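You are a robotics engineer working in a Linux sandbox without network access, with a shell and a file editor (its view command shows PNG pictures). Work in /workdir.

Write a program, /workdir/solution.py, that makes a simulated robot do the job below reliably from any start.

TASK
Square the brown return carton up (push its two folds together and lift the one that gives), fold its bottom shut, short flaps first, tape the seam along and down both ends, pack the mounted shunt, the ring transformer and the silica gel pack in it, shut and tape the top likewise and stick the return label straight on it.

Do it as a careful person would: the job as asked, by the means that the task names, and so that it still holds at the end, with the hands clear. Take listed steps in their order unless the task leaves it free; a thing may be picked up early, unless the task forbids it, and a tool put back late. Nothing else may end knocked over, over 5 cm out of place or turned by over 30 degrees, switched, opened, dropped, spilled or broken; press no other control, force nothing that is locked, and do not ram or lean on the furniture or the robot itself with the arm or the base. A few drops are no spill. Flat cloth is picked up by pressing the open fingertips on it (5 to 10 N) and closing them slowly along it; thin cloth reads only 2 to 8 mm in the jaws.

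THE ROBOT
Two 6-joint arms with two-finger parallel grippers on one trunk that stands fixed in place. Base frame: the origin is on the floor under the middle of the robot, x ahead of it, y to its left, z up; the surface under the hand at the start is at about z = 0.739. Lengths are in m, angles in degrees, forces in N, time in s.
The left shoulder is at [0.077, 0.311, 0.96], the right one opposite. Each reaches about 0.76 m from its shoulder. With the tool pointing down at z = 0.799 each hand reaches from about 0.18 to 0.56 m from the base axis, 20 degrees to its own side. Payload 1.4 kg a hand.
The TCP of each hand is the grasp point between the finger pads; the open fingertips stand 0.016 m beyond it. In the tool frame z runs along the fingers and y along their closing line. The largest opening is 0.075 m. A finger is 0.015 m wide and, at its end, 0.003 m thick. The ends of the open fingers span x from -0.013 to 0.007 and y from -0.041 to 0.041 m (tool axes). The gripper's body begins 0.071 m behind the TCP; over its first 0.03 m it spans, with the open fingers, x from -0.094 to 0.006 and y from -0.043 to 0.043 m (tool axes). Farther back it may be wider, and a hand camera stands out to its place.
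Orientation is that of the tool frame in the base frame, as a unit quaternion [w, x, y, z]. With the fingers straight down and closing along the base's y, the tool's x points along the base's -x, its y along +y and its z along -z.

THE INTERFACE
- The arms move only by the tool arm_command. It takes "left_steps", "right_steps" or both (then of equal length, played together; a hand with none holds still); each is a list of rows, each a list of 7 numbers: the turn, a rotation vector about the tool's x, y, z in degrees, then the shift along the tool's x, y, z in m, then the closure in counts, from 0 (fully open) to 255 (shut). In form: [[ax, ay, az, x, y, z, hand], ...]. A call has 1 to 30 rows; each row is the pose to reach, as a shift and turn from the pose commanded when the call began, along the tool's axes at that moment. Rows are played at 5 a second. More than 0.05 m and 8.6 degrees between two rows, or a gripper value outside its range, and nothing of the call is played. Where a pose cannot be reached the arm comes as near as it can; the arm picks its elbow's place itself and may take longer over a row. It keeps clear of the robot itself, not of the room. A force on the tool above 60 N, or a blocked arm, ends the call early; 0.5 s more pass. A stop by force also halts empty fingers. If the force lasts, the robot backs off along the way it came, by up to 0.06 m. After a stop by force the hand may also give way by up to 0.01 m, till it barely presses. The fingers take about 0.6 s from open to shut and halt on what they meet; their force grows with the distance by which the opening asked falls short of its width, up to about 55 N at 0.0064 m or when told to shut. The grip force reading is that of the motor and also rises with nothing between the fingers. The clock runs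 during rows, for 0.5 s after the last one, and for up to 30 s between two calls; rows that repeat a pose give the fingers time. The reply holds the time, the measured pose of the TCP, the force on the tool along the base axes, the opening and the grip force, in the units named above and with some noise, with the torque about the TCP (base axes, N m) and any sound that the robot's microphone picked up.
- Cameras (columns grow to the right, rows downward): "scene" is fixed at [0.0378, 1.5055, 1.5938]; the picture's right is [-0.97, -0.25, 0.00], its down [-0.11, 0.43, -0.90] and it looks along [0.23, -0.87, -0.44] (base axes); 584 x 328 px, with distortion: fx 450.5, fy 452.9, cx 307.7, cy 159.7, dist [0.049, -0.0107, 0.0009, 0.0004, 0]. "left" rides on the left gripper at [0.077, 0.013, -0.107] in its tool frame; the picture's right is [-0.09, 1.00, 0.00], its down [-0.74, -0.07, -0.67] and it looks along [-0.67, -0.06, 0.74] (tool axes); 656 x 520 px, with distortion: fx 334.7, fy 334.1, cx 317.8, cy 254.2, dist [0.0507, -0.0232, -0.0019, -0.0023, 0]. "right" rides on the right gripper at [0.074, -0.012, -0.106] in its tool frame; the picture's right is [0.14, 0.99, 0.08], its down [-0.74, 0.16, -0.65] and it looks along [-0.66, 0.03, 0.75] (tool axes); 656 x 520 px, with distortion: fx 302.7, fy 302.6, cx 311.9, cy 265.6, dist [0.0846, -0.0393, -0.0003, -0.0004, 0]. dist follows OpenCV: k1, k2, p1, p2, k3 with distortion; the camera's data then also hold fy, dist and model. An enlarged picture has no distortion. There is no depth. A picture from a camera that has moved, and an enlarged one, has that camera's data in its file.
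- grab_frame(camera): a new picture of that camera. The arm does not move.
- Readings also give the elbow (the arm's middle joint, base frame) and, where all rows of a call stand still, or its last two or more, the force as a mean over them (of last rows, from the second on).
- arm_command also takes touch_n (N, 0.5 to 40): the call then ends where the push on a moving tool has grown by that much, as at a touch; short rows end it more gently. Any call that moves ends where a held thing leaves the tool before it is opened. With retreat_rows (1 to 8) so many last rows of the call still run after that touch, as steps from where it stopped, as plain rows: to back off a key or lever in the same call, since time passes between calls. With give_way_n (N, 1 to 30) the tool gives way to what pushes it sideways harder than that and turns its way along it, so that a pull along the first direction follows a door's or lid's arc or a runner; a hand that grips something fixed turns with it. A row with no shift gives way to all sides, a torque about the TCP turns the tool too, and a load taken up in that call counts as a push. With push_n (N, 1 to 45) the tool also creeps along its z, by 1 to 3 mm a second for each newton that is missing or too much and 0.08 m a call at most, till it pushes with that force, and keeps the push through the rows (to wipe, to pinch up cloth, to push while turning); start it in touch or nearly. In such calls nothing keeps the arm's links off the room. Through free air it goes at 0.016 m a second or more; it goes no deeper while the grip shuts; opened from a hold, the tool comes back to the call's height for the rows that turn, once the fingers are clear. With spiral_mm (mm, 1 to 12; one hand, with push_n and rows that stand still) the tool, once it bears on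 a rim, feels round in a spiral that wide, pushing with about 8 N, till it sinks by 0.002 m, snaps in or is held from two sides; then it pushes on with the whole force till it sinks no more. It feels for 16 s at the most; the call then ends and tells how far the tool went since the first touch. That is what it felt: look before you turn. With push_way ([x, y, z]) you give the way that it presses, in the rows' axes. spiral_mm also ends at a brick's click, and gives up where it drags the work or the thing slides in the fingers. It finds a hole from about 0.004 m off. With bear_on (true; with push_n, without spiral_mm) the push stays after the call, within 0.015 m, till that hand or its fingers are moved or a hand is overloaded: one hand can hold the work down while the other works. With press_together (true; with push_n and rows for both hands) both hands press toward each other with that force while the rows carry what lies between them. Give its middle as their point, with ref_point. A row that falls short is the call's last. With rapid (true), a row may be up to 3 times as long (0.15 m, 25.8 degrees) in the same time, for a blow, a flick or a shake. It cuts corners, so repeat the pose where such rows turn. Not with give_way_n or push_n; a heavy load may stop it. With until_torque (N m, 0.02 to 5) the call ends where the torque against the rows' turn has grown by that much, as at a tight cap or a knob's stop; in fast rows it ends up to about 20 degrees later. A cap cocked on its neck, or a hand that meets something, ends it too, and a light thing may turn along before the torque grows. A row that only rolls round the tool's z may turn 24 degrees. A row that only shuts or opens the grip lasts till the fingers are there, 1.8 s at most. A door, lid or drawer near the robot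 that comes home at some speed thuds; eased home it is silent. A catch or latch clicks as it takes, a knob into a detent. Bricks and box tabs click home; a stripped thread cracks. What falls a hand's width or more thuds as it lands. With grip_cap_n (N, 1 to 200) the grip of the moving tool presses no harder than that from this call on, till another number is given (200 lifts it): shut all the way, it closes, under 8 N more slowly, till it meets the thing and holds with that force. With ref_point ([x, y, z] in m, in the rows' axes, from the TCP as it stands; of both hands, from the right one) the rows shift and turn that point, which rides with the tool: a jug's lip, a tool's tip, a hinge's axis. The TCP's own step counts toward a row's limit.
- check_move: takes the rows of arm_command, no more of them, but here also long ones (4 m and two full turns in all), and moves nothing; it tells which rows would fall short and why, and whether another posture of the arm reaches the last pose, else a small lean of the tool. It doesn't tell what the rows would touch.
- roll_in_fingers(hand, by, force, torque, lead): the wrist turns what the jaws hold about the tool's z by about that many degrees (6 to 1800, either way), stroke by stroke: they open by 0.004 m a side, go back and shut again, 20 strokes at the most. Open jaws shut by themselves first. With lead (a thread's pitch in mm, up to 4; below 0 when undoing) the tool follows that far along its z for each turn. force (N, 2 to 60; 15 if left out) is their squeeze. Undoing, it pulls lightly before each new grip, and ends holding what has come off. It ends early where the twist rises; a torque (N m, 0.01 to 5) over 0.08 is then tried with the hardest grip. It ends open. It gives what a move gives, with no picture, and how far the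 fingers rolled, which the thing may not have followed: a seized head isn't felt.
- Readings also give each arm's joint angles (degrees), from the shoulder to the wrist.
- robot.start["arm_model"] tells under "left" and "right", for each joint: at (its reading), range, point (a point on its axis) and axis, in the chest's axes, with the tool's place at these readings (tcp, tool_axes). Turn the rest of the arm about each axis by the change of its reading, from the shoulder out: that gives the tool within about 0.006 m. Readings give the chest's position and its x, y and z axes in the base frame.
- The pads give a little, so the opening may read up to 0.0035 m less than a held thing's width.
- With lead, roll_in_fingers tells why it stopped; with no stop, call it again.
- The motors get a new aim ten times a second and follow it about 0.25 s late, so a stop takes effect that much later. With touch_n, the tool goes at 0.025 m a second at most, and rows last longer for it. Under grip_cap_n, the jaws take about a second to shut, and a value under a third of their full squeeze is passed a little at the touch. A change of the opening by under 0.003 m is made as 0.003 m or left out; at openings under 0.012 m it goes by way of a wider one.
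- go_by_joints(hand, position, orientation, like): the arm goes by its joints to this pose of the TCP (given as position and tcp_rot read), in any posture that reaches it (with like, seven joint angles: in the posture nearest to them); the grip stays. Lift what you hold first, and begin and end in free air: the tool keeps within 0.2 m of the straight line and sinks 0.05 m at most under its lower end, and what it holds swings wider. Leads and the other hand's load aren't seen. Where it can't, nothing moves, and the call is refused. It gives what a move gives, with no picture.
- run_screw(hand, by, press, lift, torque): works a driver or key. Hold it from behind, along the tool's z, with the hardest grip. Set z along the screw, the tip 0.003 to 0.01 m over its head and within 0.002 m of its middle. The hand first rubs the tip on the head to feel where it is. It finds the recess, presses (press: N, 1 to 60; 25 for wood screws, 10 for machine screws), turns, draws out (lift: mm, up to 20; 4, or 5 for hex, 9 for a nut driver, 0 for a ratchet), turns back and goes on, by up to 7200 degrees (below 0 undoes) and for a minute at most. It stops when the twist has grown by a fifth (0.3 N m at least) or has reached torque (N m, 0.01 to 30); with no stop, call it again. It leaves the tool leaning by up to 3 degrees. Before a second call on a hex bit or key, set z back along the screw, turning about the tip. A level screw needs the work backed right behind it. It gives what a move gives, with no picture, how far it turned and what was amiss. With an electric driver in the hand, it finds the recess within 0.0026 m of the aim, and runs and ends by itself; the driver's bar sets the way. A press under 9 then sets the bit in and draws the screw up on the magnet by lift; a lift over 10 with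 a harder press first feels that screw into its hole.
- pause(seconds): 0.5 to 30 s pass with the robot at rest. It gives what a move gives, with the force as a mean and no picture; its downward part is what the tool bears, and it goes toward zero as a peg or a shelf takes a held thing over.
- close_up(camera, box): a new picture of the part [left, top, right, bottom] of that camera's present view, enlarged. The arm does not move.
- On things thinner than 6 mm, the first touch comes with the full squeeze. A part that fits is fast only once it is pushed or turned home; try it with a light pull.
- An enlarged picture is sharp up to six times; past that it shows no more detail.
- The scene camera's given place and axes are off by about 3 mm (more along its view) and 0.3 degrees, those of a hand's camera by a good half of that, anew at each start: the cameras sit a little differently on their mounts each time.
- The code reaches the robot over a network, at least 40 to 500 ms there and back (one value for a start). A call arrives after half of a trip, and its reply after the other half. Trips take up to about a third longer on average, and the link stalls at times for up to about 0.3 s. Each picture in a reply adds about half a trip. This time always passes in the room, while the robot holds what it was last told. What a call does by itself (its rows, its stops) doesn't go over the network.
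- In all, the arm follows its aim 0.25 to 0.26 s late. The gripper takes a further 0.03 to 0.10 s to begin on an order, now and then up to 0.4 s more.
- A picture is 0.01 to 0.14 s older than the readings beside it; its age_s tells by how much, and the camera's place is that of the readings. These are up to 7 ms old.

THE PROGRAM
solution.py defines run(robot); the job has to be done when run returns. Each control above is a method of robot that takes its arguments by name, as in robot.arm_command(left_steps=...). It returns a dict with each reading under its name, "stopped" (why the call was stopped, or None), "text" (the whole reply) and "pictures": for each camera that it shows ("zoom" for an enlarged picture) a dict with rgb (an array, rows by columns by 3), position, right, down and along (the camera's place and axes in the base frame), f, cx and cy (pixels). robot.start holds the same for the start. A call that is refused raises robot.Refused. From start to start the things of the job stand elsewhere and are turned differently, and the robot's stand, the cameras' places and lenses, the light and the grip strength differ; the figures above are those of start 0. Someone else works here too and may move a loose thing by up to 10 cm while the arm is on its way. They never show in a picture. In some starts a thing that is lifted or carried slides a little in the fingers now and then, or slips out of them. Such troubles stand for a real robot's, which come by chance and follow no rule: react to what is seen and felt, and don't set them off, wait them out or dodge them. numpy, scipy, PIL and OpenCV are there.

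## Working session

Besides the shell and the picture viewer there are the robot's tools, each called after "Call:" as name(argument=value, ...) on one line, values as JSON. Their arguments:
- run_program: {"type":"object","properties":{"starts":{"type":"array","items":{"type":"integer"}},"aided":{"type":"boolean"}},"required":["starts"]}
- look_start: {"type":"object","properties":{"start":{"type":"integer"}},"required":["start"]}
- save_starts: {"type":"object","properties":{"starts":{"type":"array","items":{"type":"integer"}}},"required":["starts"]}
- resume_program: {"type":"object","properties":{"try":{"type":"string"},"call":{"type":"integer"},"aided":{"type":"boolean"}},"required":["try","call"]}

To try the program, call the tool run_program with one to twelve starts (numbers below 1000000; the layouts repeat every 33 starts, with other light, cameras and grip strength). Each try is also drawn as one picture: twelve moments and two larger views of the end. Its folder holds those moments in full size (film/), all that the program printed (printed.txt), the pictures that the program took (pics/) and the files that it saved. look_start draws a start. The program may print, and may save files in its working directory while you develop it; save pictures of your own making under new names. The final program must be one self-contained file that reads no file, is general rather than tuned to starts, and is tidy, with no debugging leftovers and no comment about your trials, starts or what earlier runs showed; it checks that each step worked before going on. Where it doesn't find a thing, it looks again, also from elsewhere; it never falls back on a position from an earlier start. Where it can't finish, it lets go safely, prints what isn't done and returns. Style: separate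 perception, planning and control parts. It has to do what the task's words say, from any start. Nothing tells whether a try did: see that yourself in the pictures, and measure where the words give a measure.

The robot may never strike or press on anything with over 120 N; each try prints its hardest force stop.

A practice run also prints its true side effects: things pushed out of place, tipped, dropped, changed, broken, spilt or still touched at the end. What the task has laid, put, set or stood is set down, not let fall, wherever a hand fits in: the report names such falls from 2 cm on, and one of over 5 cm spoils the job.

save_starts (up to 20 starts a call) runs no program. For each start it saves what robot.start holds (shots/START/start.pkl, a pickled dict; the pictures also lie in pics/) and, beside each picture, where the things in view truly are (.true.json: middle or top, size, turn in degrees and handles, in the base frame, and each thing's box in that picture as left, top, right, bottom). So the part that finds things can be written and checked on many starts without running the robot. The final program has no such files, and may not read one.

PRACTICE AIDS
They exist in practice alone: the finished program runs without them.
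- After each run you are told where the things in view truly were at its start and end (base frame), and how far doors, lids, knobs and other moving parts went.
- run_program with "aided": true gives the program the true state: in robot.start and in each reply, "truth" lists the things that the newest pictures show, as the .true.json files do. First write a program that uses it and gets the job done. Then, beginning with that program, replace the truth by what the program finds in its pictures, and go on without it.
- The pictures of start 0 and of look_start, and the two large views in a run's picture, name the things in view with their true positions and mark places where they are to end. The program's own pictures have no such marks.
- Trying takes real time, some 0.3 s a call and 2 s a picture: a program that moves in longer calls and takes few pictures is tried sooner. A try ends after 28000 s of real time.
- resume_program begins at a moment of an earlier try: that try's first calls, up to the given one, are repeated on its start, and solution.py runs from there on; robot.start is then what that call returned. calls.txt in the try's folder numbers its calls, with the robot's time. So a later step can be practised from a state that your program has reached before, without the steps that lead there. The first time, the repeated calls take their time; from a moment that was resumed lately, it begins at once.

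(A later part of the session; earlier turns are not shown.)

```bash
cd /workdir; cat src/d_finding.py
```

```text
# ======================================================================== perception: finding things on the table


def block(x, y, z):
    return corners(*zip(x, y, z))


def disc(x, y, radius, z):
    angle, height = grid(range(0, 360, 20), z)
    return vectors(x + radius * cosd(angle), y + radius * sind(angle), height)


class Looks:
    """How a thing looks: convex parts (points, kind of surface, weight), the lowest first.

    Its origin lies `level` above the table, its markings `top` above that, and its size varies by `spread`.
    Where it `stands_out`, its surroundings are unlike its lowest part."""

    def __init__(self, level, top, spread, *parts, stands_out=False):
        self.level, self.top, self.spread, self.parts, self.stands_out = level, top, spread, parts, stands_out
        self.radius = max(norm(points[:, :2]).max() for points, _, _ in parts)
        self.kinds = {kind for _, kind, _ in parts}


FLAT, PACKED_SHUNT, STUCK_LABEL = 'flat carton', 'shunt in the carton', 'label on the carton'
SHUNT_ON_SIDE, SHUNT_ON_BACK = 'shunt on its side', 'shunt on its back'
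OTHER_FACES = {SHUNT: (SHUNT_ON_SIDE, SHUNT_ON_BACK)}
LOOKS = {
    SHUNT: Looks(0, .02, .05, (block((-.0625, .0625), (-.018, .018), (0, .009)), 'black', 1),
                 (block((-.0545, -.023), (-.0127, .0127), (.016, .023)), 'brass', .5),
                 (block((.023, .0545), (-.0127, .0127), (.016, .023)), 'brass', .5), stands_out=True),
    SHUNT_ON_SIDE: Looks(0, .03, .05, (block((-.0625, -.027), (-.0155, -.004), (0, .036)), 'black', 1),
                         (block((.027, .0625), (-.0155, -.004), (0, .036)), 'black', 1),
                         (block((-.0545, -.023), (-.003, .009), (.018, .031)), 'brass', .5),
                         (block((.023, .0545), (-.003, .009), (.018, .031)), 'brass', .5), stands_out=True),
    SHUNT_ON_BACK: Looks(0, .03, .05, (block((-.0625, .0625), (-.018, .018), (.02, .031)), 'black', 1),
                         stands_out=True),
    RING: Looks(0, .025, .05, (disc(0, 0, .0275, (0, .032)), 'red', 1),
                (block((-.018, .018), (.024, .043), (0, .032)), 'red', 1),
                (disc(0, 0, .01, (.033,)), 'hole', .5), stands_out=True),
    SILICA: Looks(0, .028, .05, (block((-.0425, .0425), (-.026, .026), (.02, .028)), 'white', .1),
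                  (block((-.03, .03), (.004, .013), (.028, .028)), 'blue', 1),
                  (block((-.03, .03), (-.0135, -.0045), (.028, .028)), 'blue', 1)),
    GUN: Looks(.029, .022, 0, (block((-.1535, -.023), (-.0285, -.0065), (-.021, .021)), 'red', 1),
               (disc(.034, .008, .054, (-.024, .024)), 'warm', .1), (disc(.034, .008, .036, (.026,)), 'red', 1)),
    LABEL: Looks(.075, 0, 0, (block((-.06, .06), (-.026, .084), (-.01, 0)), 'dark', 1),
                 (block((-.038, .038), (-.057, .057), (0, 0)), 'white', 1),
                 (block((-.029, .029), (-.004, .046), (0, 0)), 'print', .3),
                 (block((-.028, .028), (-.041, -.019), (0, 0)), 'grey', .3)),
    FLAT: Looks(CARD / 2, .008, 0, (block((-.11, .26), (-.13, .13), (0, .01)), 'card', 1))}
LOOKS[STUCK_LABEL] = Looks(0, 0, 0, *LOOKS[LABEL].parts[1:])
LOOKS[PACKED_SHUNT] = Looks(0, .02, .05, LOOKS[SHUNT].parts[0],
                            (block((-.023, .023), (-.011, .011), (.018, .02)), 'warm', .1),
                            *((points, 'bright', 3) for points, _, _ in LOOKS[SHUNT].parts[1:]))


def closing(image, size):
    return cv2.morphologyEx(image, cv2.MORPH_CLOSE, np.ones((size, size), np.uint8))


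def surface_kinds(view, pixels, step):
    """How well each cell of a grid, `step` metres fine, shows each kind of surface."""
    light, red, yellow = np.moveaxis(view.sample(view.colour, pixels) - np.float32([0, *view.grey]), 2, 0)
    stroke, patch, around = (int(size / step + 0.5) * 2 + 1 for size in (0.003, 0.014, 0.03))
    shade = light - cv2.dilate(cv2.blur(light, (3, 3)), np.ones((around, around), np.uint8))
    paper, warmth, glow = closing(shade, stroke), red + yellow, light - np.median(light[light > 0])
    white, black = ramp(paper, -.65, -.35) * ramp(warmth, .3, .2), ramp(shade, -.6, -.95)
    redness, warm = red - .8 * yellow, ramp(warmth, .25, .4)
    ruby, glint = ramp(redness, .08, .2), ramp(light, 5.2, 5.4) * closing(np.maximum(black, warm), patch)
    return {'light': light.copy(), 'dark': ramp(shade, -.45, -.75), 'white': white,
            'black': black * ramp(cv2.blur(redness, (stroke, stroke)), .4, .25),
            'print': np.minimum(4 * cv2.blur(white * ramp(paper - shade, .06, .2), (2 * stroke - 1,) * 2), 1),
            'grey': ramp(cv2.blur(shade, (stroke, stroke)), -.08, -.18) * ramp(paper, -.8, -.6), 'red': ruby,
            'brass': np.maximum(1.3 * ramp(yellow - red, .05, .2), glint), 'card': view.sample(view.card, pixels),
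            'blue': 2.2 * white * ramp(closing(warmth, 2 * stroke + 1) - warmth, .04, .11) * ramp(warmth, -.04, -.12),
            'warm': warm, 'hole': np.maximum(black, 1 - ruby), 'bright': ramp(glow, .35, .65)}


class Chart:
    """Some kinds of surface from pictures laid onto one level square. Columns run along x and rows along y."""

    def __init__(self, views, centre, radius, step, wanted):
        u = np.arange(-radius, radius, step)
        self.step, self.points = step, centre + vectors(u[None], u[:, None], 0)
        self.eyes, self.seen, self.kinds = [], [], []
        for view in views:
            line = view.pose.p - self.points
            seen = view.sees(self.points) & (line[..., 2] > 0.35 * norm(line))
            if seen.mean() > 0.02:
                self.eyes.append(view.pose.p)
                self.seen.append(seen * np.float32(np.minimum(0.45 / norm(line), 1) ** 2))
                kinds = surface_kinds(view, view.project(self.points), step)
                self.kinds.append({kind: kinds[kind] for kind in wanted})

    def mean(self, kind, unseen=0.4):
        total = sum(seen * kinds[kind] for seen, kinds in zip(self.seen, self.kinds))
        return np.float32((total + 0.05 * unseen) / (sum(self.seen) + 0.05))

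    def _paint(self, looks, pose, scale, eye, corner, size):
        """Which part of a thing covers each cell of a window, as seen from a place."""
        image = np.zeros(size, np.uint8)
        for number, (points, _, _) in enumerate(looks.parts, 1):
            rays = pose(points * scale) - eye
            cells = (eye + rays * (corner[2] - eye[2]) / np.minimum(rays[:, 2:], -0.01) - corner)[:, :2] / self.step
            cells -= 0.4 * np.sign(cells - cells.mean(0))
            cv2.fillConvexPoly(image, cv2.convexHull(np.rint(16 * cells).astype(np.int32)), number, shift=4)
        return image

    def guesses(self, looks, allowed, count):
        """The places and turns at which a thing's top view matches best."""
        half = int(looks.radius / self.step) + 2
        means = {kind: self.mean(kind) - 0.5 for kind in looks.kinds}
        corner, yaws, scores = np.array([-half * self.step, -half * self.step, 0]), np.arange(0, 360, 10.0), []
        for yaw in yaws:
            image = self._paint(looks, Pose(0 * X, rot(Z, yaw)), 1, 100 * Z, corner, (2 * half + 1,) * 2)
            parts = [cv2.filter2D(means[kind], -1, np.float32(image == k) / (image == k).sum())
                     for k, (_, kind, _) in enumerate(looks.parts, 1)]
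            scores.append(np.where(allowed, np.mean(parts, 0) + np.min(parts, 0), -9))
        best, found = np.max(scores, 0), []
        for _ in range(count):
            cell = np.unravel_index(best.argmax(), best.shape)
            if best[cell] > -0.6:
                found.append((self.points[cell] - looks.top * Z, yaws[np.argmax([s[cell] for s in scores])]))
            best[norm(self.points - self.points[cell]) < 0.6 * looks.radius] = -9
        return found

    def refine(self, looks, place, yaw, scale=1.0):
        """Fit a thing's outlines near a guess."""
        reach = looks.radius * 1.15 + 0.04
        low, high = (np.maximum((place + s * reach - self.points[0, 0]) / self.step, 0).astype(int) for s in (-1, 1))
        window = np.s_[low[1]:high[1], low[0]:high[0]]
        corner, size = self.points[low[1], low[0]], self.seen[0][window].shape
        near = norm((self.points[window] - place)[..., :2]) < looks.radius
        k = np.argmax([(seen[window][near] > 0).mean() ** 3 * unit(eye - place)[2] / norm(eye - place)
                       for seen, eye in zip(self.seen, self.eyes)])
        seen, weights = self.seen[k][window] > 0, np.array([weight for _, _, weight in looks.parts])

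        def unpack(x):
            return Pose(place + 0.01 * np.array([x[0], x[1], 0]), rot(Z, yaw + 8 * x[2])), scale + looks.spread * x[3]

        def tally(x):
            image = self._paint(looks, *unpack(x), self.eyes[k], corner, size)
            parts = [(image == j, self.kinds[k][kind][window]) for j, (_, kind, _) in enumerate(looks.parts, 1)]
            return np.array([(kind[part] @ seen[part], seen[part].sum(), part.sum()) for part, kind in parts]).T

        def cost(x):
            matched, shown, _ = tally(x)
            return (2 * x[3] ** 2 + 0.2 * x[:3] @ x[:3]) * 1e-5 / self.step ** 2 - weights @ (matched - 0.5 * shown)

        x = np.zeros(4)
        for width in (1, 0.3):
            x = minimize(cost, x, method='Nelder-Mead', options={
                'initial_simplex': x + width * (np.eye(5, 4) - 0.2), 'xatol': 0.02, 'fatol': 1, 'maxfev': 150}).x
        matched, shown, whole = tally(x)
        shares = np.minimum((matched + 3) / (shown + 5), 1)
        if looks.stands_out:
            bare = np.uint8(self._paint(looks, *unpack(x), self.eyes[k], corner, size) == 0)
            around = seen & (np.abs(cv2.distanceTransform(bare, cv2.DIST_L2, 3) * self.step - 0.011) < 0.005)
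            shares *= ramp(self.kinds[k][looks.parts[0][1]][window][around].sum() / (around.sum() + 1), 0.6, 0.25)
        return Sighting(*unpack(x), (shares.mean() + shares.min()) / 2, shown @ weights / (whole @ weights + 1))


class Sighting:
    """Where a thing was seen, its size against the usual one, how well it matched and how much of it showed."""

    def __init__(self, pose, scale, match, visible):
        self.pose, self.scale, self.match, self.visible = pose, scale, match, visible


def find_thing(name, views, table, near, within, taken=Boxes()):
    """The best sighting of a thing within some distance of a point and outside other things, or None."""
    looks = LOOKS[name]
    centre, radius = np.array([*near[:2], table + looks.level + looks.top]), within + looks.radius + 0.03
    chart = Chart(views, centre, radius, max(0.001, radius / 190), looks.kinds)
    if not chart.eyes:
        return None

    def allowed(points, slack):
        return (norm((points - near)[..., :2]) < within + slack) & (taken.distance(points) > 0.005)

    guesses = chart.guesses(looks, allowed(chart.points, 0), 3 if within > 0.05 else 1)
    found = [chart.refine(looks, place, yaw + turn) for place, yaw in guesses for turn in (0, 180)]
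    found = [s for s in found if s.match > 0.6 and s.visible > 0.4 and allowed(s.pose.p + looks.top * Z, 0.015)]
    return max(found, key=lambda s: s.match + 0.2 * s.visible, default=None)


def find_lying(name, *where):
    """A thing as it is seen on the table, or None. To count as lying on another face, nearly all of it has to show."""
    for face in (name, *OTHER_FACES.get(name, ())):
        sighting = find_thing(face, *where)
        if sighting and (face == name or sighting.visible > 0.85):
            return Thing(name, sighting.pose, sighting.scale, face)
    return None


def confirm_thing(thing, view):
    """A sighting of a thing close to where it is taken to be, or None."""
    looks = LOOKS[thing.face]
    chart = Chart([view], thing.pose.p + looks.top * Z, 1.15 * looks.radius + 0.04, 0.001, looks.kinds)
    if not chart.eyes:
        return None
    sighting = chart.refine(looks, thing.pose.p, heading(thing.pose.R[:, 0]), thing.scale)
    return sighting if sighting.match > 0.6 and sighting.visible > 0.15 else None


TABLE_WIDTH = 1.2


def find_table(views, inside):
    """The table's frame (middle of its near edge, x away from it) and its half width, from a point on it.

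    Also tells what length of its side edges showed."""
    chart = Chart(views, inside, 0.9, 0.005, ['light'])
    slopes, weight = 0, 0.05
    for seen, kinds in zip(chart.seen, chart.kinds):
        seen = cv2.erode(seen, np.ones((7, 7)))
        change = np.dstack(np.gradient(cv2.GaussianBlur(kinds['light'], (0, 0), 1))[::-1])
        slopes, weight = slopes + seen[..., None] * change / (norm(change)[..., None] + 0.05), weight + seen
    slopes, places = (slopes / weight[..., None]).reshape(-1, 2), (chart.points - inside)[..., :2].reshape(-1, 2)

    def edge(outward, least, span):
        """How much the pictures darken outward at each distance."""
        near = (places @ outward > least) & (np.abs(places @ [-outward[1], outward[0]]) < span)
        bins = np.rint(places[near] @ outward / 0.005).astype(int)
        votes = np.bincount(bins, -slopes[near] @ outward, len(distances))
        return np.convolve(votes[:len(distances)], [1, 2, 1], 'same')

    def edges(yaw):
        x, y = rot(Z, yaw)[:2, :2].T
        front, sides = edge(-x, 0.1, 0.5), np.add.outer(edge(y, 0.3, 0.2), edge(-y, 0.3, 0.2))
        sides[np.abs(np.add.outer(distances, distances) - TABLE_WIDTH) > 0.025] = -np.inf
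        best = [front.argmax(), *np.unravel_index(sides.argmax(), sides.shape)]
        return front.max() + sides.max(), sides.max(), yaw, *distances[best]

    distances = np.arange(0, 0.9, 0.005)
    _, votes, yaw, front, left, right = max(edges(yaw) for yaw in np.arange(-30, 30.1, 0.75))
    return Pose(inside, rot(Z, yaw)) * Pose([-front, (left - right) / 2, 0]), (left + right) / 2, votes / 600


LEAFLET_TILT = rot(Y, -54.0)
LEAFLET = Boxes.between([-.005, -.22, -.15], [.33, .22, .005])


def find_leaflet(views, desk):
    """The tilted leaflet's pose: its brown drawings agree between the pictures only on its own plane."""
    sheet = vectors(np.arange(0.02, 0.2, 0.006)[:, None], np.arange(-0.5, 0.5, 0.006), 0)

    def agreement(pose):
        points = pose(sheet)
        seen = np.array([view.sees(points) for view in views])
        card = np.array([view.sample(view.card, view.project(points)) for view in views])
        return (((seen * card).sum(0) / (seen.sum(0) + 1)) ** 3).sum(0)

    poses = [desk * Pose([depth, 0, 0], rot(Z, yaw) @ LEAFLET_TILT)
             for depth, yaw in zip(*grid(np.arange(0.38, 0.62, 0.015), range(-12, 13, 4)))]
    pose = max(poses, key=lambda p: agreement(p).sum())
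    along = np.convolve(np.minimum(agreement(pose), 2), np.hanning(80) ** 0.3, 'same')
    return pose * Pose(sheet[0, along.argmax()] * Y)


# ======================================================================== perception: the carton's state


def find_flat_carton(view, table, near):
    """The flat carton's pose. The slots between its flaps are off centre and tell which way round it lies."""
    sighting = find_thing(FLAT, [view], table, near, 0.35)
    if sighting is None or sighting.visible < 0.7 or sighting.match < 0.8:
        return None
    along = np.outer([-1, 1], np.arange(0.065, 0.125, 0.003)).ravel()
    slots = vectors(np.arange(0.03, 0.05, 0.001)[:, None], along, 0.009)
    light, found = np.ascontiguousarray(view.colour[..., 0]), []
    for turn in (0.0, 180.0):
        pose = sighting.pose.turned(rot(Z, turn), Carton(sighting.pose).middle)
        fit = Fit([view], lambda x: [Carton(nudge(x, view.pose.p) * pose).panels], [.015] * 3 + [3] * 3)
        points = (nudge(fit.x, view.pose.p) * pose)(slots)
        darkness = view.sample(closing(light, 15) - light, view.project(points)) * view.sees(points)
        found.append((darkness.mean(1).max(), pose))
    (faint, _), (clear, pose) = sorted(found, key=lambda f: f[0])
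    return pose if clear > 1.5 * faint + 0.03 else None


def search_carton(views, carton, within, turns):
    """The carton slid to where its outline covers the most card and tape."""
    steps = np.linspace(-within, within, 15)
    x, y, turn = grid(steps, steps, turns)
    motions = carton.slide(carton.middle + vectors(x, y, 0), turn)
    points = motions[:, None](carton.panels.corners().reshape(-1, 3))
    scores = np.zeros(len(x))
    for view in views:
        warm = ramp((view.colour[..., 1:] - view.grey).sum(2) / view.tint.sum(), .4, .7)
        gain = cv2.resize((warm - 0.5) * view.free, None, fx=0.25, fy=0.25, interpolation=cv2.INTER_AREA)
        for k, pixels in enumerate(view.project(points).astype(np.int32)):
            inside = cv2.fillConvexPoly(np.zeros(gain.shape, np.uint8), cv2.convexHull(pixels), 1, shift=2)
            scores[k] += gain[inside > 0].sum()
    return carton.moved(motions[scores.argmax()])


def fit_carton(views, carton, shift=0.015, shear=5.0, bend=5.0):
    """The carton's state fitted to the edges in some pictures, and that fit."""
    upper = np.repeat([carton.upper_end == BOTTOM, carton.upper_end != BOTTOM], 4)

    def state(x):
        flaps = carton.flaps.copy()
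        flaps[upper] += x[4:8]
        return Carton(carton.slide(carton.middle + [x[0], x[1], 0], x[2]) * carton.pose, carton.opening + x[3], flaps)

    def model(x):
        panels = state(x).panels
        return [panels.at(Pose(camera_error)) for camera_error in x[8:].reshape(-1, 3)]

    spread = [shift, shift, 400 * shift, shear] + [bend] * 4 + [0.0015] * 3 * len(views)
    fit = max((Fit(views, model, spread, seed=seed) for seed in range(2)), key=lambda f: f.share)
    return state(fit.x), fit


def rim_evidence(views, panels):
    """How many more of the panels' rim points lie on an edge than would by chance."""
    total = 0.0
    for view in views:
        index, _, *rims = visible_rims(view, panels)
        if len(index):
            total += (rim_scores(view, *rims, 2).max(1) - 0.4).sum()
    return total


def search_flaps(views, carton):
    """The carton with each upper flap at the angle that agrees best with the pictures."""
    for side in (0, 2, 1, 3):
        states = [carton] + [carton.folded([side], angle) for angle in range(-18, 124, 3)]
        scores = np.array([rim_evidence(views, state.panels) for state in states])
        carton = states[np.argmax(scores + 4 * (np.arange(len(states)) == 0))]
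    return carton


def locate_carton(views, guesses):
    """The carton's state and how much of its outline shows.

    It is as the first guess says, or one of them slid and sheared."""
    carton, fit = fit_carton(views, guesses[0])
    if fit.share < 0.65:
        sheared = [guesses[0].sheared(opening) for opening in (55, 70, 110, 125) if guesses[0].can_shear()]
        guesses = [search_carton(views, guess, 0.12, range(-45, 46, 9)) for guess in guesses + sheared]
        other = max((fit_carton(views, guess) for guess in guesses), key=lambda f: f[1].share)
        if other[1].share > fit.share + 0.05 * (fit.share > 0.45):
            carton, fit = other
    if carton.upper_end is not None and carton.upper_flaps()[::2].min() < 75:
        guess = search_flaps(views, carton)
        if guess is not carton:
            carton, fit = fit_carton(views, guess, 0.005)
    shut = np.repeat(carton.flaps.reshape(2, 4)[:, ::2].min(1) > 75, 4)
    flaps = np.select([shut, np.abs(carton.flaps) < 7], [90, 0], carton.flaps)
    return Carton(carton.pose, carton.opening, flaps), fit.share


def taped_share(views, carton, points, across):
    """The share of these points that look unlike the bare card on both sides, or None if too few are in view."""
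    taped, seen = np.zeros(len(points), bool), np.zeros(len(points), bool)
    for view in views:
        lanes = points[:, None] + np.outer([0.01, -0.048, 0.048], across)
        length, _, _, face = carton.panels.cast(view.pose.p, lanes[:, 0] - view.pose.p)
        clear = view.sees(lanes).all(1) & (length > 0.97) & ((face * unit(view.pose.p - points)).sum(1) > 0.25)
        colour = view.sample(view.colour, view.project(lanes))
        taped, seen = taped | clear & (norm(colour[:, 0] - colour[:, 1:].mean(1)) > 0.055), seen | clear
    return taped.sum() / seen.sum() if seen.mean() > 0.6 else None
```

```bash
cd /workdir; cat src/k_job.py; sed -n '/^class Build/,$p' src/b_models.py
```

```text
# ======================================================================== the job


def pack(cell, name):
    if name in cell.packed:
        return
    bot, thing, hand = cell.bot, cell.things[name], BUILDS[name].hand
    set_up(cell, TOP, PACKING)
    grips = Grips(thing)
    scores, poses = plan_packing(cell, thing, grips)
    pose = poses[fetch(cell, thing, grips, np.where(scores > scores.max() - 1.2, 2 * scores, -np.inf))]
    way = plan_descent(cell, hand, pose, thing.width() + 0.01)
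    cell.travel(hand, way[0])
    cell.check_carton(hand)
    check_hold(cell, thing)
    bot.go(hand, *way[1:-1], pace=0.01)
    set_down(cell, thing, pose, way[-2::-1], 0.01)
    thing.lost = True
    cell.see_carton()
    if not cell.find_inside(thing):
        print('The %s was set down in the carton, but is not seen clearly there.' % name)
    cell.note_packed(thing)


def lay_label(cell):
    bot, label, hand = cell.bot, cell.things[LABEL], BUILDS[LABEL].hand
    bot[hand].carry()
    cell.see(label)
    plan = LabelPlan(cell, label)
    before, at, above = plan.peeling()
    bot.grip(hand, closure(plan.OPENING))
    cell.travel(hand, before)
    bot.settle(hand)
    bot.settle(hand, at)
    bot.go(hand, *(Step(plan.closing(w - 0.01), grip=closure(w)) for w in (0.038, 0.026, 0.014)), pace=0.002)
    if bot.grip(hand, SHUT) > 0.003:
        bot.grip(hand, closure(plan.OPENING))
        bot.go(hand, before, pace=0.006)
        raise Failure('the fingers took more than the label')
    bot.go(hand, above, pace=0.006)
    cell.rest(OTHER[hand])
    way = plan.laying()
    bot[hand].carry(plan.balls())
    cell.travel(hand, way[0])
    bot[hand].carry()
    bot.settle(hand)
    bot.go(hand, *way[1:], pace=0.006)
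    parting = [Step(plan.parting(*stage), grip=closure(stage[3])) for stage in plan.PARTING]
    bot.go(hand, *parting[:-1], pace=0.006, hold=3)
    bot.go(hand, parting[-1], pace=0.006)
    cell.see_carton()


def find_label(cell):
    """Where the label lies on the carton, or None."""
    top = seam_of(cell.carton).p
    for hand in HANDS * 2:
        sighting = find_thing(STUCK_LABEL, [cell.watch(hand, top, 0.32)], top[2], top, 0.1)
        if sighting and sighting.visible > 0.85:
            return sighting.pose
    return None


def press_label(cell, place, force=4.0):
    for arm in cell.bot.arms.values():
        arm.carry(point=TIP)
    hand, dabs = plan_dabs(cell, place, force)
    cell.rest(OTHER[hand])
    approach(cell, hand, dabs[0], 0)
    for dab in dabs[1:-1]:
        above = dab + 0.012 * Z
        cell.bot.go(hand, above, dab, Step(dab, force=-force * Z), Step(dab, force=0 * Z), above, pace=0.008)
    cell.bot.go(hand, dabs[-1])
    cell.see_carton()


def stick_label(cell):
    place = find_label(cell)
    if place is None:
        lay_label(cell)
        place = find_label(cell)
    if place is None:
        raise Failure('the label is not on the carton')
    press_label(cell, place)


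def clear_gun_place(cell):
    """Slide the carton off the place where the gun was found. Tells whether that is free."""
    def gap():
        gun = cell.things[GUN]
        return cell.carton.panels.distance(gun.home(gun.balls()[:, :3])).min()

    for _ in range(3):
        if gap() < 0.07:
            drag_carton(cell, cell.carton.middle + (0.11 - gap()) * Y, 0.0, 7.0)
    return gap() > 0.04


def put_gun_back(cell):
    gun = cell.things[GUN]
    if norm(gun.pose.p - gun.home.p) > 0.02 or gun.pose.angle_to(gun.home) > 15:
        if clear_gun_place(cell):
            grips = Grips(gun)
            wanted, places = plan_return(cell, gun, grips)
            put(cell, gun, places[fetch(cell, gun, grips, wanted)])
        else:
            print('The tape gun is left beside the carton, which stands in its place.')
    cell.rest(*HANDS)


STEPS = (('find the things', Workcell.survey),
         ('square the carton up', square_up),
         ('fold the short bottom flaps', fold_short_flaps, BOTTOM),
         ('fold the long bottom flaps', fold_long_flaps, BOTTOM),
         ('tape the bottom', tape_seam),
         ('turn the carton over', set_up, TOP, PACKING),
         *(('pack the ' + name, pack, name) for name in GOODS),
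         ('fold the short top flaps', fold_short_flaps, TOP),
         ('fold the long top flaps', fold_long_flaps, TOP),
         ('tape the top', tape_seam),
         ('stick the label on', stick_label),
         ('put the tape gun back', put_gun_back))


def attempt(cell, name, step, *arguments):
    """Do one step. After a failure let go, look anew and try again. Tells whether it was done."""
    for arm in cell.bot.arms.values():
        arm.shortfalls = []
    for k in range(8):
        try:
            if k:
                let_go(cell)
                look_anew(cell)
            step(cell, *arguments)
            return True
        except Exception as failure:
            print('Trouble while trying to %s: %s.' % (name, failure))
    return False


def run(robot):
    cell = Workcell(robot)
    for k, step in enumerate(STEPS):
        if not attempt(cell, *step):
            attempt(cell, 'let go', let_go)
            print('Not done: %s.' % ', '.join(name for name, *_ in STEPS[k:]))
            return
    print('The carton is packed, taped and labelled.')
class Build:
    """A kind of loose thing: its boxes and balls, its weight, and where, how wide and how hard it is gripped."""

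    def __init__(self, hand, boxes, balls=(), weight=0.0, spot=np.zeros(3), width=0.0, squeeze=200,
                 turns=(0,), shifts=(0,)):
        self.boxes, self.balls = sum((Boxes.between(*b) for b in boxes), Boxes()), np.reshape(balls, (-1, 4))
        self.weight, self.spot, self.width, self.squeeze = weight, np.array(spot), width, squeeze
        self.hand, self.turns, self.shifts = hand, turns, shifts


BUILDS = {
    SHUNT: Build('left', [([-.0625, -.018, 0], [.0625, .018, .031])],
                 [[x, 0, .016, .019] for x in np.linspace(-.048, .048, 5)], 2.0, [0, 0, .003], .036, 40),
    RING: Build('left', [([-.028, -.028, 0], [.028, .028, .037]), ([-.019, .024, 0], [.019, .044, .037])],
                ring_of_balls(0, 0, .018, .01, .02) + [[0, .028, .018, .02]], 1.5, [0, 0, .011], .056, 30,
                turns=(50, 70, 90, 110, 130)),
    SILICA: Build('left', [([-.0425, -.026, 0], [.0425, .026, .028])],
                  [[x, y, .014, .016] for x in (-.028, 0, .028) for y in (-.012, .012)], 0.5, [0, 0, .006], .052, 5,
                  shifts=(0, -.02, .02)),
    GUN: Build('right', [([-.154, -.029, -.022], [-.02, -.006, .022]), ([-.02, -.046, -.029], [.088, .062, .029]),
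                         ([.088, -.063, -.029], [.154, -.02, .027])],
               [[x, -.0175, 0, .024] for x in (-.135, -.1, -.065, -.03)] + ring_of_balls(.034, .008, 0, .028, .031)
               + [[.105, -.04, 0, .027], [.135, -.045, 0, .027]], 4.2, [-.05, -.0175, -.0115], .022),
    LABEL: Build('right', [([-.06, -.04, -.075], [.06, .085, 0]), ([-.038, -.057, -.004], [.038, -.04, 0])],
                 [[x, y, -.03, .027] for x in (-.037, 0, .037) for y in (-.025, .02, .062)])}


class Thing:
    """A loose thing as it was last seen or put, and the face it showed. `grip` is the tool's pose on it while held."""

    def __init__(self, name, pose, scale=1.0, face=None):
        self.name, self.face, self.build, self.hand = name, face or name, BUILDS[name], BUILDS[name].hand
        self.pose, self.home, self.scale, self.grip, self.lost = pose, pose, scale, None, False

    def boxes(self):
        boxes = self.build.boxes
        return Boxes(boxes.C * self.scale, boxes.R, boxes.H * self.scale).at(self.pose)

    def balls(self):
        return self.build.balls * self.scale

    def width(self):
        return self.build.width * self.scale
```

```bash
cd /workdir; cat src/f_plans.py | sed -n 1,330p
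```

```text
# ======================================================================== planning: the moves of the job

DOWN = frame(-Z, x=-X)
ACROSS, ASLANT, PACKING = -90.0, -28.0, -126.0
SHIFTS = {ACROSS: np.zeros(3), ASLANT: np.array([0.03, -0.04, 0]), PACKING: np.array([-0.005, 0.03, 0])}
LABEL_LANE = Boxes.between([-.06, -.2, -.075], [.06, 0, 0])


def tips(points, R, sink=0.003):
    """Tool poses whose fingertips reach a little beyond these points."""
    return Pose(points, R) * Pose(sink * Z - TIP)


def best_of(plans, what):
    """Of several (options, ...) the one with the best way."""
    plan = max(plans, key=lambda p: p[0].score[0])
    if plan[0].margins[0, 0] < -3 or plan[0].margins[0, 1] < -8:
        raise Failure('no arm can ' + what)
    return plan


def best_pair(options, enough=0.03):
    """For each hand the rank of the way that goes best with the other hand's."""
    _, right, left = options['right'].beside(options['left'], enough)
    return {'left': left, 'right': right}


class Grips:
    """The tool poses with which a thing can be taken. Askew jaws that close hard turn it to the pose `held`.

    The first `square` grips are not askew; the others repeat these in the same order."""

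    def __init__(self, thing):
        build = thing.build
        self.askew, lean, side, turn, shift = grid(
            (0, -15, 15, -30, 30), range(-45, 31, 5), (0, 180), build.turns, build.shifts)
        spot = build.spot * thing.scale + vectors(shift, 0, 0.007 * np.abs(sind(lean)))
        self.held, self.taken = (tips(spot, rot(Z, side + turn + a) @ rot(Y, -lean) @ frame(-Z, x=X), 0)
                                 for a in (0, self.askew))
        self.opening, self.square = min(thing.width() + 0.035, FULL_OPENING), (self.askew == 0).sum()
        self.cost = np.abs(self.askew) / 20 + np.abs(lean) / 100 + np.abs(turn - turn.mean()) / 100 + 10 * np.abs(shift)
        self.possible = thing.width() / cosd(self.askew) + 0.03 * np.abs(sind(self.askew)) < self.opening - 0.008
        self.possible &= (self.askew == 0) | (len(build.turns) == 1 and build.squeeze > 20)
        for poses, opening in ((self.taken, self.opening), (self.held, thing.width())):
            balls = gripper_balls(opening)
            gaps = build.boxes[1:].distance(poses[:, None](balls[:, :3]) / thing.scale) - balls[:, 3]
            self.possible &= gaps.min(1) > -0.003


def reach_options(cell, thing, poses, opening, cost=0.0):
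    """Ways straight down to tool poses at the table."""
    return Options(cell.bot[thing.hand], Pose.row([poses + 0.07 * Z, poses]), cell.room(thing.name, 'table'),
                   cell.table_box(), cost, opening, bare=0.03, keep=60, least=3)


def grip_scores(cell, thing, grips):
    """How good each grip is where the thing lies now."""
    scores = reach_options(cell, thing, thing.pose * grips.taken, grips.opening, grips.cost).scores
    return np.where(grips.possible & (scores + grips.cost > 2), scores, -np.inf)


def upright_scores(grips):
    return np.where(grips.possible & (grips.askew == 0) & (grips.held.R[:, 2, 2] < -0.9), 5 - grips.cost, -np.inf)


def work_zone(cell):
    """The room that the carton needs while it is stood up, turned and tipped."""
    return sum((Boxes(cell.spot + 0.02 * X, rot(Z, yaw), [.17, .075, .3]) for yaw in (0, 45, 90, 135)),
               Boxes(cell.spot + SHIFTS[ASLANT], rot(Z, ASLANT), [.19, .1, .3]))


def gaps_round(thing, places, boxes):
    balls = thing.balls()
    return (boxes.distance(places[:, None](balls[:, :3])) - balls[:, 3]).min(1)


def free_places(cell, thing, zone):
    """Places within reach where a thing would lie free and outside a zone, and the gaps round it there."""
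    spots = np.transpose(grid(np.arange(0.06, 0.46, 0.025), np.arange(-0.55, 0.54, 0.025), range(0, 360, 15)))
    for _ in range(3):
        places = cell.desk * Pose(spots * [1, 1, 0] + LOOKS[thing.name].level * Z, rot(Z, spots[:, 2]))
        near = norm((places.p - arm_base(thing.hand))[:, :2]) < 0.62
        near &= (spots[:, 0] > 0.055) & (np.abs(spots[:, 1]) < 0.555)
        spots, places = spots[near], places[near]
        gap = gaps_round(thing, places, cell.room(thing.name, 'table') + zone)
        if (gap > 0.008).sum() > 300:
            break
        spots = np.vstack(spots[np.argsort(-gap)[:300]] + cell.rng.uniform(-1, 1, (12, 300, 3)) * [0.015, 0.015, 8])
    return places[gap > 0.008], gap[gap > 0.008]


def plan_parking(cell, thing, grips, now, wanted, zone):
    """A grip for now and a free place outside a zone from where one of the wanted grips can follow."""
    arm, (places, gap) = cell.bot[thing.hand], free_places(cell, thing, zone)
    if not len(gap) or not np.isfinite(wanted.max()):
        raise Failure('there is no free place for the ' + thing.name)
    spare = gaps_round(thing, places, work_zone(cell) + LABEL_LANE.at(cell.things[LABEL].pose))

    def best_grips(scores):
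        some = np.flatnonzero(np.isfinite(scores))
        some = some[np.argsort(-scores[some])]
        some = some[np.sort(np.unique(some % grips.square, return_index=True)[1])[:40]]
        margin = joint_margin(arm.model.joints(places[:, None] * grips.held[some] + 0.03 * Z))
        total = scores[some] + 2 * merit(margin, 25)
        return some[total.argmax(1)], total.max(1)

    (first, a), (second, b) = best_grips(now), best_grips(wanted)
    score = a + b + merit(gap, 0.04) + 2 * ramp(spare, -0.02, 0.01) - 2 * norm(places.p - thing.pose.p)
    few = np.argsort(-score)[:900]
    score = score[few] + sum(reach_options(cell, thing, places[few] * grips.held[k[few]], grips.opening).scores
                             for k in (first, second))
    if not np.isfinite(score.max()):
        raise Failure('the %s cannot be set down within reach' % thing.name)
    return first[few[score.argmax()]], places[few[score.argmax()]]


def plan_putting(cell, thing):
    """A free place for a thing that is held."""
    grips = Grips(thing)
    same = np.where(norm(grips.held.p - thing.grip.p) + norm(grips.held.R - thing.grip.R).sum(1) < 1e-6, 0, -np.inf)
    return plan_parking(cell, thing, grips, same, same, work_zone(cell))[1]


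def plan_return(cell, thing, grips):
    """How well each grip can lay a thing back about where it was found, and the place for each."""
    x, y, turn = grid((0, -.02, .02), (0, -.02, .02), (0, -18, 18))
    places = Pose(thing.home.p + vectors(x, y, 0), rot(Z, turn) @ thing.home.R)
    scores = np.array([grip_scores(cell, Thing(thing.name, place), grips)
                       - 100 * in_zone(Thing(thing.name, place), cell.room(thing.name, 'table')) for place in places])
    cost = np.hypot(x, y) / 0.02 + np.abs(turn) / 18
    scores = np.where((grips.askew == 0) & (scores > -50), scores - cost[:, None], -np.inf)
    if not np.isfinite(scores.max()):
        raise Failure('the place of the %s cannot be reached' % thing.name)
    k = np.arange(len(grips.cost)) % grips.square
    return scores.max(0)[k], places[scores.argmax(0)[k]]


def plan_retreat(cell, hand):
    """A pose a little way off from where a hand is, with as much room as can be had."""
    arm = cell.bot[hand]
    poses = arm.pose + 0.05 * unit(vectors(*grid((-1, 0, 1), (-1, 0, 1), (0.01, 1, 2))) - arm.pose.R[:, 2])
    q = arm.model.joints(poses)
    return poses[np.argmax(cell.space(hand).clearance(q) + np.minimum(joint_margin(q), 0))]


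def plan_pull(cell, thing, force, hook):
    """A way to draw a far thing nearer, or one that lies against the robot away, and the fingers' opening.

    The upper pad bears on its top while the lower finger stays in front of it; or both hook over its far edge."""
    box, balls, drop = thing.boxes(), thing.balls(), 0.008 if hook else LOOKS[thing.name].top - 0.005
    too_near = box.C[0, 0] < 0.33
    veer, drift, lean, finger = grid(range(-30, 31, 10), (-30, 0, 30), range(35, 71, 5), (1, -1))
    facing = rot(Z, (180 if too_near else heading(box.C[0] - arm_base(thing.hand))) + veer)
    x, y, _ = np.moveaxis((thing.pose(balls[:, :3]) - box.C[0]) @ facing, 2, 0)
    chord = np.sqrt(np.maximum((balls[:, 3] + 0.005) ** 2 - y ** 2, 0))
    if hook:
        ahead, opening = ((x + chord) * (chord > 0)).max(1) + drop / cosd(lean), np.zeros(len(lean))
    else:
        ahead, opening = ((x - chord + 0.006) * (chord > 0)).min(1), drop / sind(lean)
    shift = -0.1 * (facing @ rot(Z, drift))[..., 0]
    point = box.C[0] + (box.H[0, 2] - drop) * Z + ahead[:, None] * facing[..., 0]
    axes = facing @ rot(Y, -lean) @ frame(-Z, y=X) @ rot(Z, 90 - 90 * finger)
    pose = Pose(point, axes) * Pose(np.outer(finger * opening / 2, Y) - TIP)
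    ways = Pose.row([pose + 0.015 * Z - 0.04 * pose.R[..., 2], pose + 0.003 * Z,
                     pose + shift, pose + 1.2 * shift + 0.04 * Z])
    room = cell.room(thing.name, 'table')
    free = (room + cell.off_table()).distance(box.C[0] + np.linspace(0.5 * shift, shift, 3)).min(0)
    cost = lean / 30 + np.abs(drift) / 60 - 2 * merit(free, 0.08)
    cell.bot[thing.hand].carry(point=TIP)
    options = Options(cell.bot[thing.hand], ways, room, cell.table_box(), cost, 0.03,
                      np.outer([0, 1, 1, 0], -force * Z), bare=0.03)
    return best_of([(options,)], 'reach the ' + thing.name)[0].ways[0], opening[options.index[0]]


def squaring_margin(cell, carton):
    """Degrees and millimetres that the arms have to spare for squaring the carton where it lies."""
    stop, lifter = plan_squaring(carton)
    room, margins = cell.fixed + cell.things[LABEL].boxes(), []
    lifting = [lifter + 0.04 * Z, lifter] + fold_arc(carton, lifter, (2, 20, 50, 100, 140))
    for hand, way, opening in (('left', [stop, stop + 0.04 * Z], 0), ('right', lifting, FULL_OPENING)):
        model = cell.bot[hand].model
        q = model.joints(way)
        space = Space(model, gripper_balls(opening), room, None)
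        margins += [joint_margin(q).min(), 1e3 * space.clearance(q).min() - 2]
    return min(margins)


def plan_flat_place(cell):
    """The flat carton where both hands can square it, with as little as possible in the way."""
    carton, plans = cell.carton, []
    for x, y, yaw in zip(*grid((-0.02, 0, 0.02), np.arange(0.03, 0.19, 0.03), range(-110, -69, 5))):
        target = Carton(Pose([cell.lying_spot[0] + x, y, carton.pose.p[2]], rot(Z, yaw)))
        zone = flat_zone(carton, target)
        cost = norm(target.middle - carton.middle) / 0.1 + carton.pose.angle_to(target.pose) / 40
        cost += sum((5 if t.name == LABEL else 1) * in_zone(t, zone) for t in cell.things.values())
        rim = target.panels.corners()
        cost += 100 * max(0, 0.005 - cell.desk.local(rim)[..., 0].min())
        cost += 100 * max(0, 0.02 - cell.fixed.distance(rim).min())
        cost += 200 * max(0, 0.018 - cell.desk.local(plan_squaring(target)[0](TIP))[0])
        plans.append((cost - 5 * merit(squaring_margin(cell, target), 12), target))
    return min(plans, key=lambda p: p[0])[1]


def flat_zone(carton, target):
    """What the flat carton sweeps on its way, and the room for the hands that square it."""
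    turn = wrap(heading(target.pose.R[:, 0]) - heading(carton.pose.R[:, 0]))
    sheet = Boxes.between([-.11, -.13, -.01], [.26, .13, .1]).at(carton.pose)
    hands = Boxes.between([.26, -.08, -.01], [.385, .08, .1]) + Boxes.between([-.03, -.2, -.01], [.07, -.13, .1])
    return sum((sheet.at(carton.slide(carton.middle + s * (target.middle - carton.middle), s * turn))
                for s in np.linspace(0, 1, 9)), hands.at(target.pose))


def in_zone(thing, zone):
    balls = thing.balls()
    return (zone.distance(thing.pose(balls[:, :3])) - balls[:, 3]).min() < 0.002


def plan_drag(cell, place, turn, force):
    """Two fingertips take the flat or shut carton between them by opposite sides and slide it. Gives their steps."""
    carton, plans = cell.carton, []
    corners = carton.panels.corners().reshape(-1, 3)
    middle = np.array([*carton.middle[:2], max(corners[:, 2].max() - 0.018, cell.table + 0.003)])
    shares, squeezes = (0, 0, 0, 0, .25, .5, .75, 1, 1, 1, 1), (0, 0, 0, 1, 1, 1, 1, 1, 0, 0, 0)
    motions = [carton.slide(middle + s * (place - middle), s * turn) for s in shares]
    lean, spin = grid(range(-20, 21, 10), range(-90, 91, 30))
    for yaw, offset in itertools.product((0, 90), (0, -.5, .5, -.75, .75)):
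        left = rot(Z, yaw) @ carton.pose.R[:, 0]
        left *= np.sign(motions[5].R[1] @ left)
        across, options, forces = np.cross(Z, left), {}, {}
        between = middle + offset * np.ptp(corners @ across) / 2 * across
        for hand in HANDS:
            inward = -SIDE[hand] * left
            point = between - (np.ptp(corners @ left) / 2 + 0.004) * inward + np.outer(0.006 * np.abs(sind(lean)), Z)
            tip = tips(point, rot(inward, lean) @ frame(-Z, x=inward) @ rot(Z, spin), 0)
            entry = [tip - 0.012 * inward + 0.04 * Z, tip - 0.012 * inward]
            ways = Pose.row([m * pose for m, pose in zip(motions, entry + [tip] * 7 + entry[::-1])])
            forces[hand] = np.array([s * force * m.R @ inward for m, s in zip(motions, squeezes)])
            cell.bot[hand].carry(point=TIP)
            options[hand] = Options(cell.bot[hand], ways, cell.room('carton', 'table'), forces=forces[hand], keep=12,
                                    cost=np.abs(lean) / 40 + abs(offset) * (2 if cell.packed else 0.3))
        plans.append((options, forces))
    options, forces = max(plans, key=lambda plan: plan[0]['right'].beside(plan[0]['left'], 0.03)[0])
    return {hand: [Step(options[hand].ways[rank][k], force=f) for k, f in enumerate(forces[hand])]
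            for hand, rank in best_pair(options).items()}


def plan_squaring(carton):
    """The left fingertip on the table before the ledge of the lower flap, and the right one before the fold that gives.

    It takes that fold on the ledge's side, or the whole carton would tilt up."""
    pose = carton.pose
    stop = pose * tips([-.005, -.144, -.0005], frame(cosd(59) * Y - sind(59) * Z, x=-X), 0)
    axes = frame(-cosd(32) * X - sind(32) * Z, x=-Y)
    return stop, pose * tips([.27, -.055, .003], axes, 0) * Pose(np.sign(axes[2, 1]) * FULL_OPENING / 2 * Y)


def fold_arc(carton, lifter, angles):
    """The finger reaches under the fold, deepest at first, and goes round with it.

    The wrist swings clear of the other hand."""
    tip = min((lifter(TIP + s * FULL_OPENING / 2 * Y) for s in (-1, 1)), key=lambda point: point[2])
    return [lifter.turned(rot(Z, 14 * ramp(a, 60, 130)), tip)
            + carton.pose.R @ [WIDTH * (cosd(a) - 1) - 0.013 - 0.008 * ramp(a, 60, 20), 0, WIDTH * (sind(a) - sind(2))]
            for a in angles]


def plan_stand_up(cell, end, place, yaws):
    """A pinch on the uppermost flap of the lying carton that rolls this end to the top."""
    carton, panels, plans = cell.carton, cell.carton.panels, []
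    flap = 4 + 4 * end + panels.C[4 + 4 * end:8 + 4 * end, 2].argmax()
    inward = carton.pose.R[:, 1] * (1 - 2 * end)
    start = Pose(carton.middle, frame(Z, x=inward))
    local, shares = panels.at(start.inverse()), np.linspace(0, 1, 8)
    spin, dip, slant, along = grid((0, 180), (0, 10, 20), range(-60, 61, 15), (-.05, -.03, 0, .03, .05))
    pinches = [Pose(local.C[flap] + vectors(-.018, along, 0),
                    rot(Z, slant) @ rot(Y, dip * max(0, 1 - 3 * s)) @ frame(X, y=Z) @ rot(Z, spin)) for s in shares]
    for hand, yaw in itertools.product(HANDS, yaws):
        turn = wrap(yaw - heading(inward) - 90 * (flap % 2 == 0), 180)
        way = [carton.slide(start.p + s * (place - start.p), turn * s * s) * start * Pose(R=rot(Y, 90 * s))
               for s in shares]
        way = [w + (cell.table + 0.015 * (0 < s < 1) - local.at(w).corners()[..., 2].min()) * Z
               for w, s in zip(way, shares)]
        others = [local[np.arange(12) != flap].at(w) for w in way[:1] + way + way[-1:]]
        tool = [w * pinch for w, pinch in zip(way, pinches)]
        cost = dip / 60 + np.abs(slant) / 240 + 8 * np.abs(along) + abs(yaw - yaws[0]) / 100
        options = Options(cell.bot[hand], Pose.row([tool[0] - 0.045 * inward] + tool + [tool[-1] + 0.045 * Z]),
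                          cell.room('carton'), others, cost, 0.04, bare=0)
        plans.append((options, hand, way[-1] * start.inverse()))
    options, hand, motion = best_of(plans, 'stand the carton up')
    return {hand: options.ways[0]}, carton.moved(motion)


def flap_pinches(carton, side, alongs):
    """Tool poses that pinch a standing flap from above, their lean and place along it, and the other panels."""
    flap = 4 + 4 * carton.upper_end + side
    up = carton.panels.R[flap, :, 1] * (2 * carton.upper_end - 1)
    right = np.cross(Z, carton.outward(side))
    spin, lean, along = grid((0, 180), range(-60, 61, 10), alongs)
    across = np.cross(up, right)
    poses = Pose(carton.panels.C[flap] + 0.018 * up + np.outer(along, right),
                 rot(across, lean) @ frame(-up, y=across) @ rot(Z, spin))
    return poses, lean, along, carton.panels[np.arange(12) != flap]


def plan_turn(cell, place, yaw):
    """Pinches on standing long flaps that lift the carton to a place and heading.

    The packed carton takes both hands. They spread its flaps a little, and go only half the way of a wide turn."""
    carton, options = cell.carton, {}
    turn = wrap(yaw - heading(carton.pose.R[:, 0]), 180)
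    shares = np.linspace(0, 0.5 if cell.packed and abs(turn) > 48 else 1, 5)
    motions = [carton.slide(carton.middle + s * (place - carton.middle), s * turn) for s in shares]
    for hand, side in itertools.product(HANDS, carton.standing_sides()):
        spread = carton.folded([side], 0.5 * carton.upper_flaps()[side] - 6) if cell.packed else carton
        pinch, lean, along, others = flap_pinches(spread, side, (-.06, -.03, 0, .03, .06))
        ways = Pose.row([pinch + 0.045 * Z, pinch] + [m * pinch + 0.02 * Z for m in motions]
                        + [motions[-1] * pinch + z * Z for z in (0, 0.045)])
        work = [others] * 2 + [others.at(m) for m in motions + motions[-1:] * 2]
        cost = np.abs(lean) / 200 + (10 if cell.packed else 3) * np.abs(along)
        options[hand, side] = Options(cell.bot[hand], ways, cell.room('carton'), work, cost, 0.04, bare=0)
    if cell.packed and len(options) == 4:
        pair = max(({'left': options['left', side], 'right': options['right', 2 - side]} for side in (0, 2)),
                   key=lambda pair: pair['right'].beside(pair['left'], 0.03)[0])
        return {hand: pair[hand].ways[rank] for hand, rank in best_pair(pair).items()}, carton.moved(motions[-1])
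    best, hand = best_of([(some, hand) for (hand, _), some in options.items()], 'turn the carton')
    return {hand: best.ways[0]}, carton.moved(motions[-1])


def plan_creasing(cell, side):
    """A pinch that bends a flap till it stays leaning inward. On a short flap it also squares the walls."""
```

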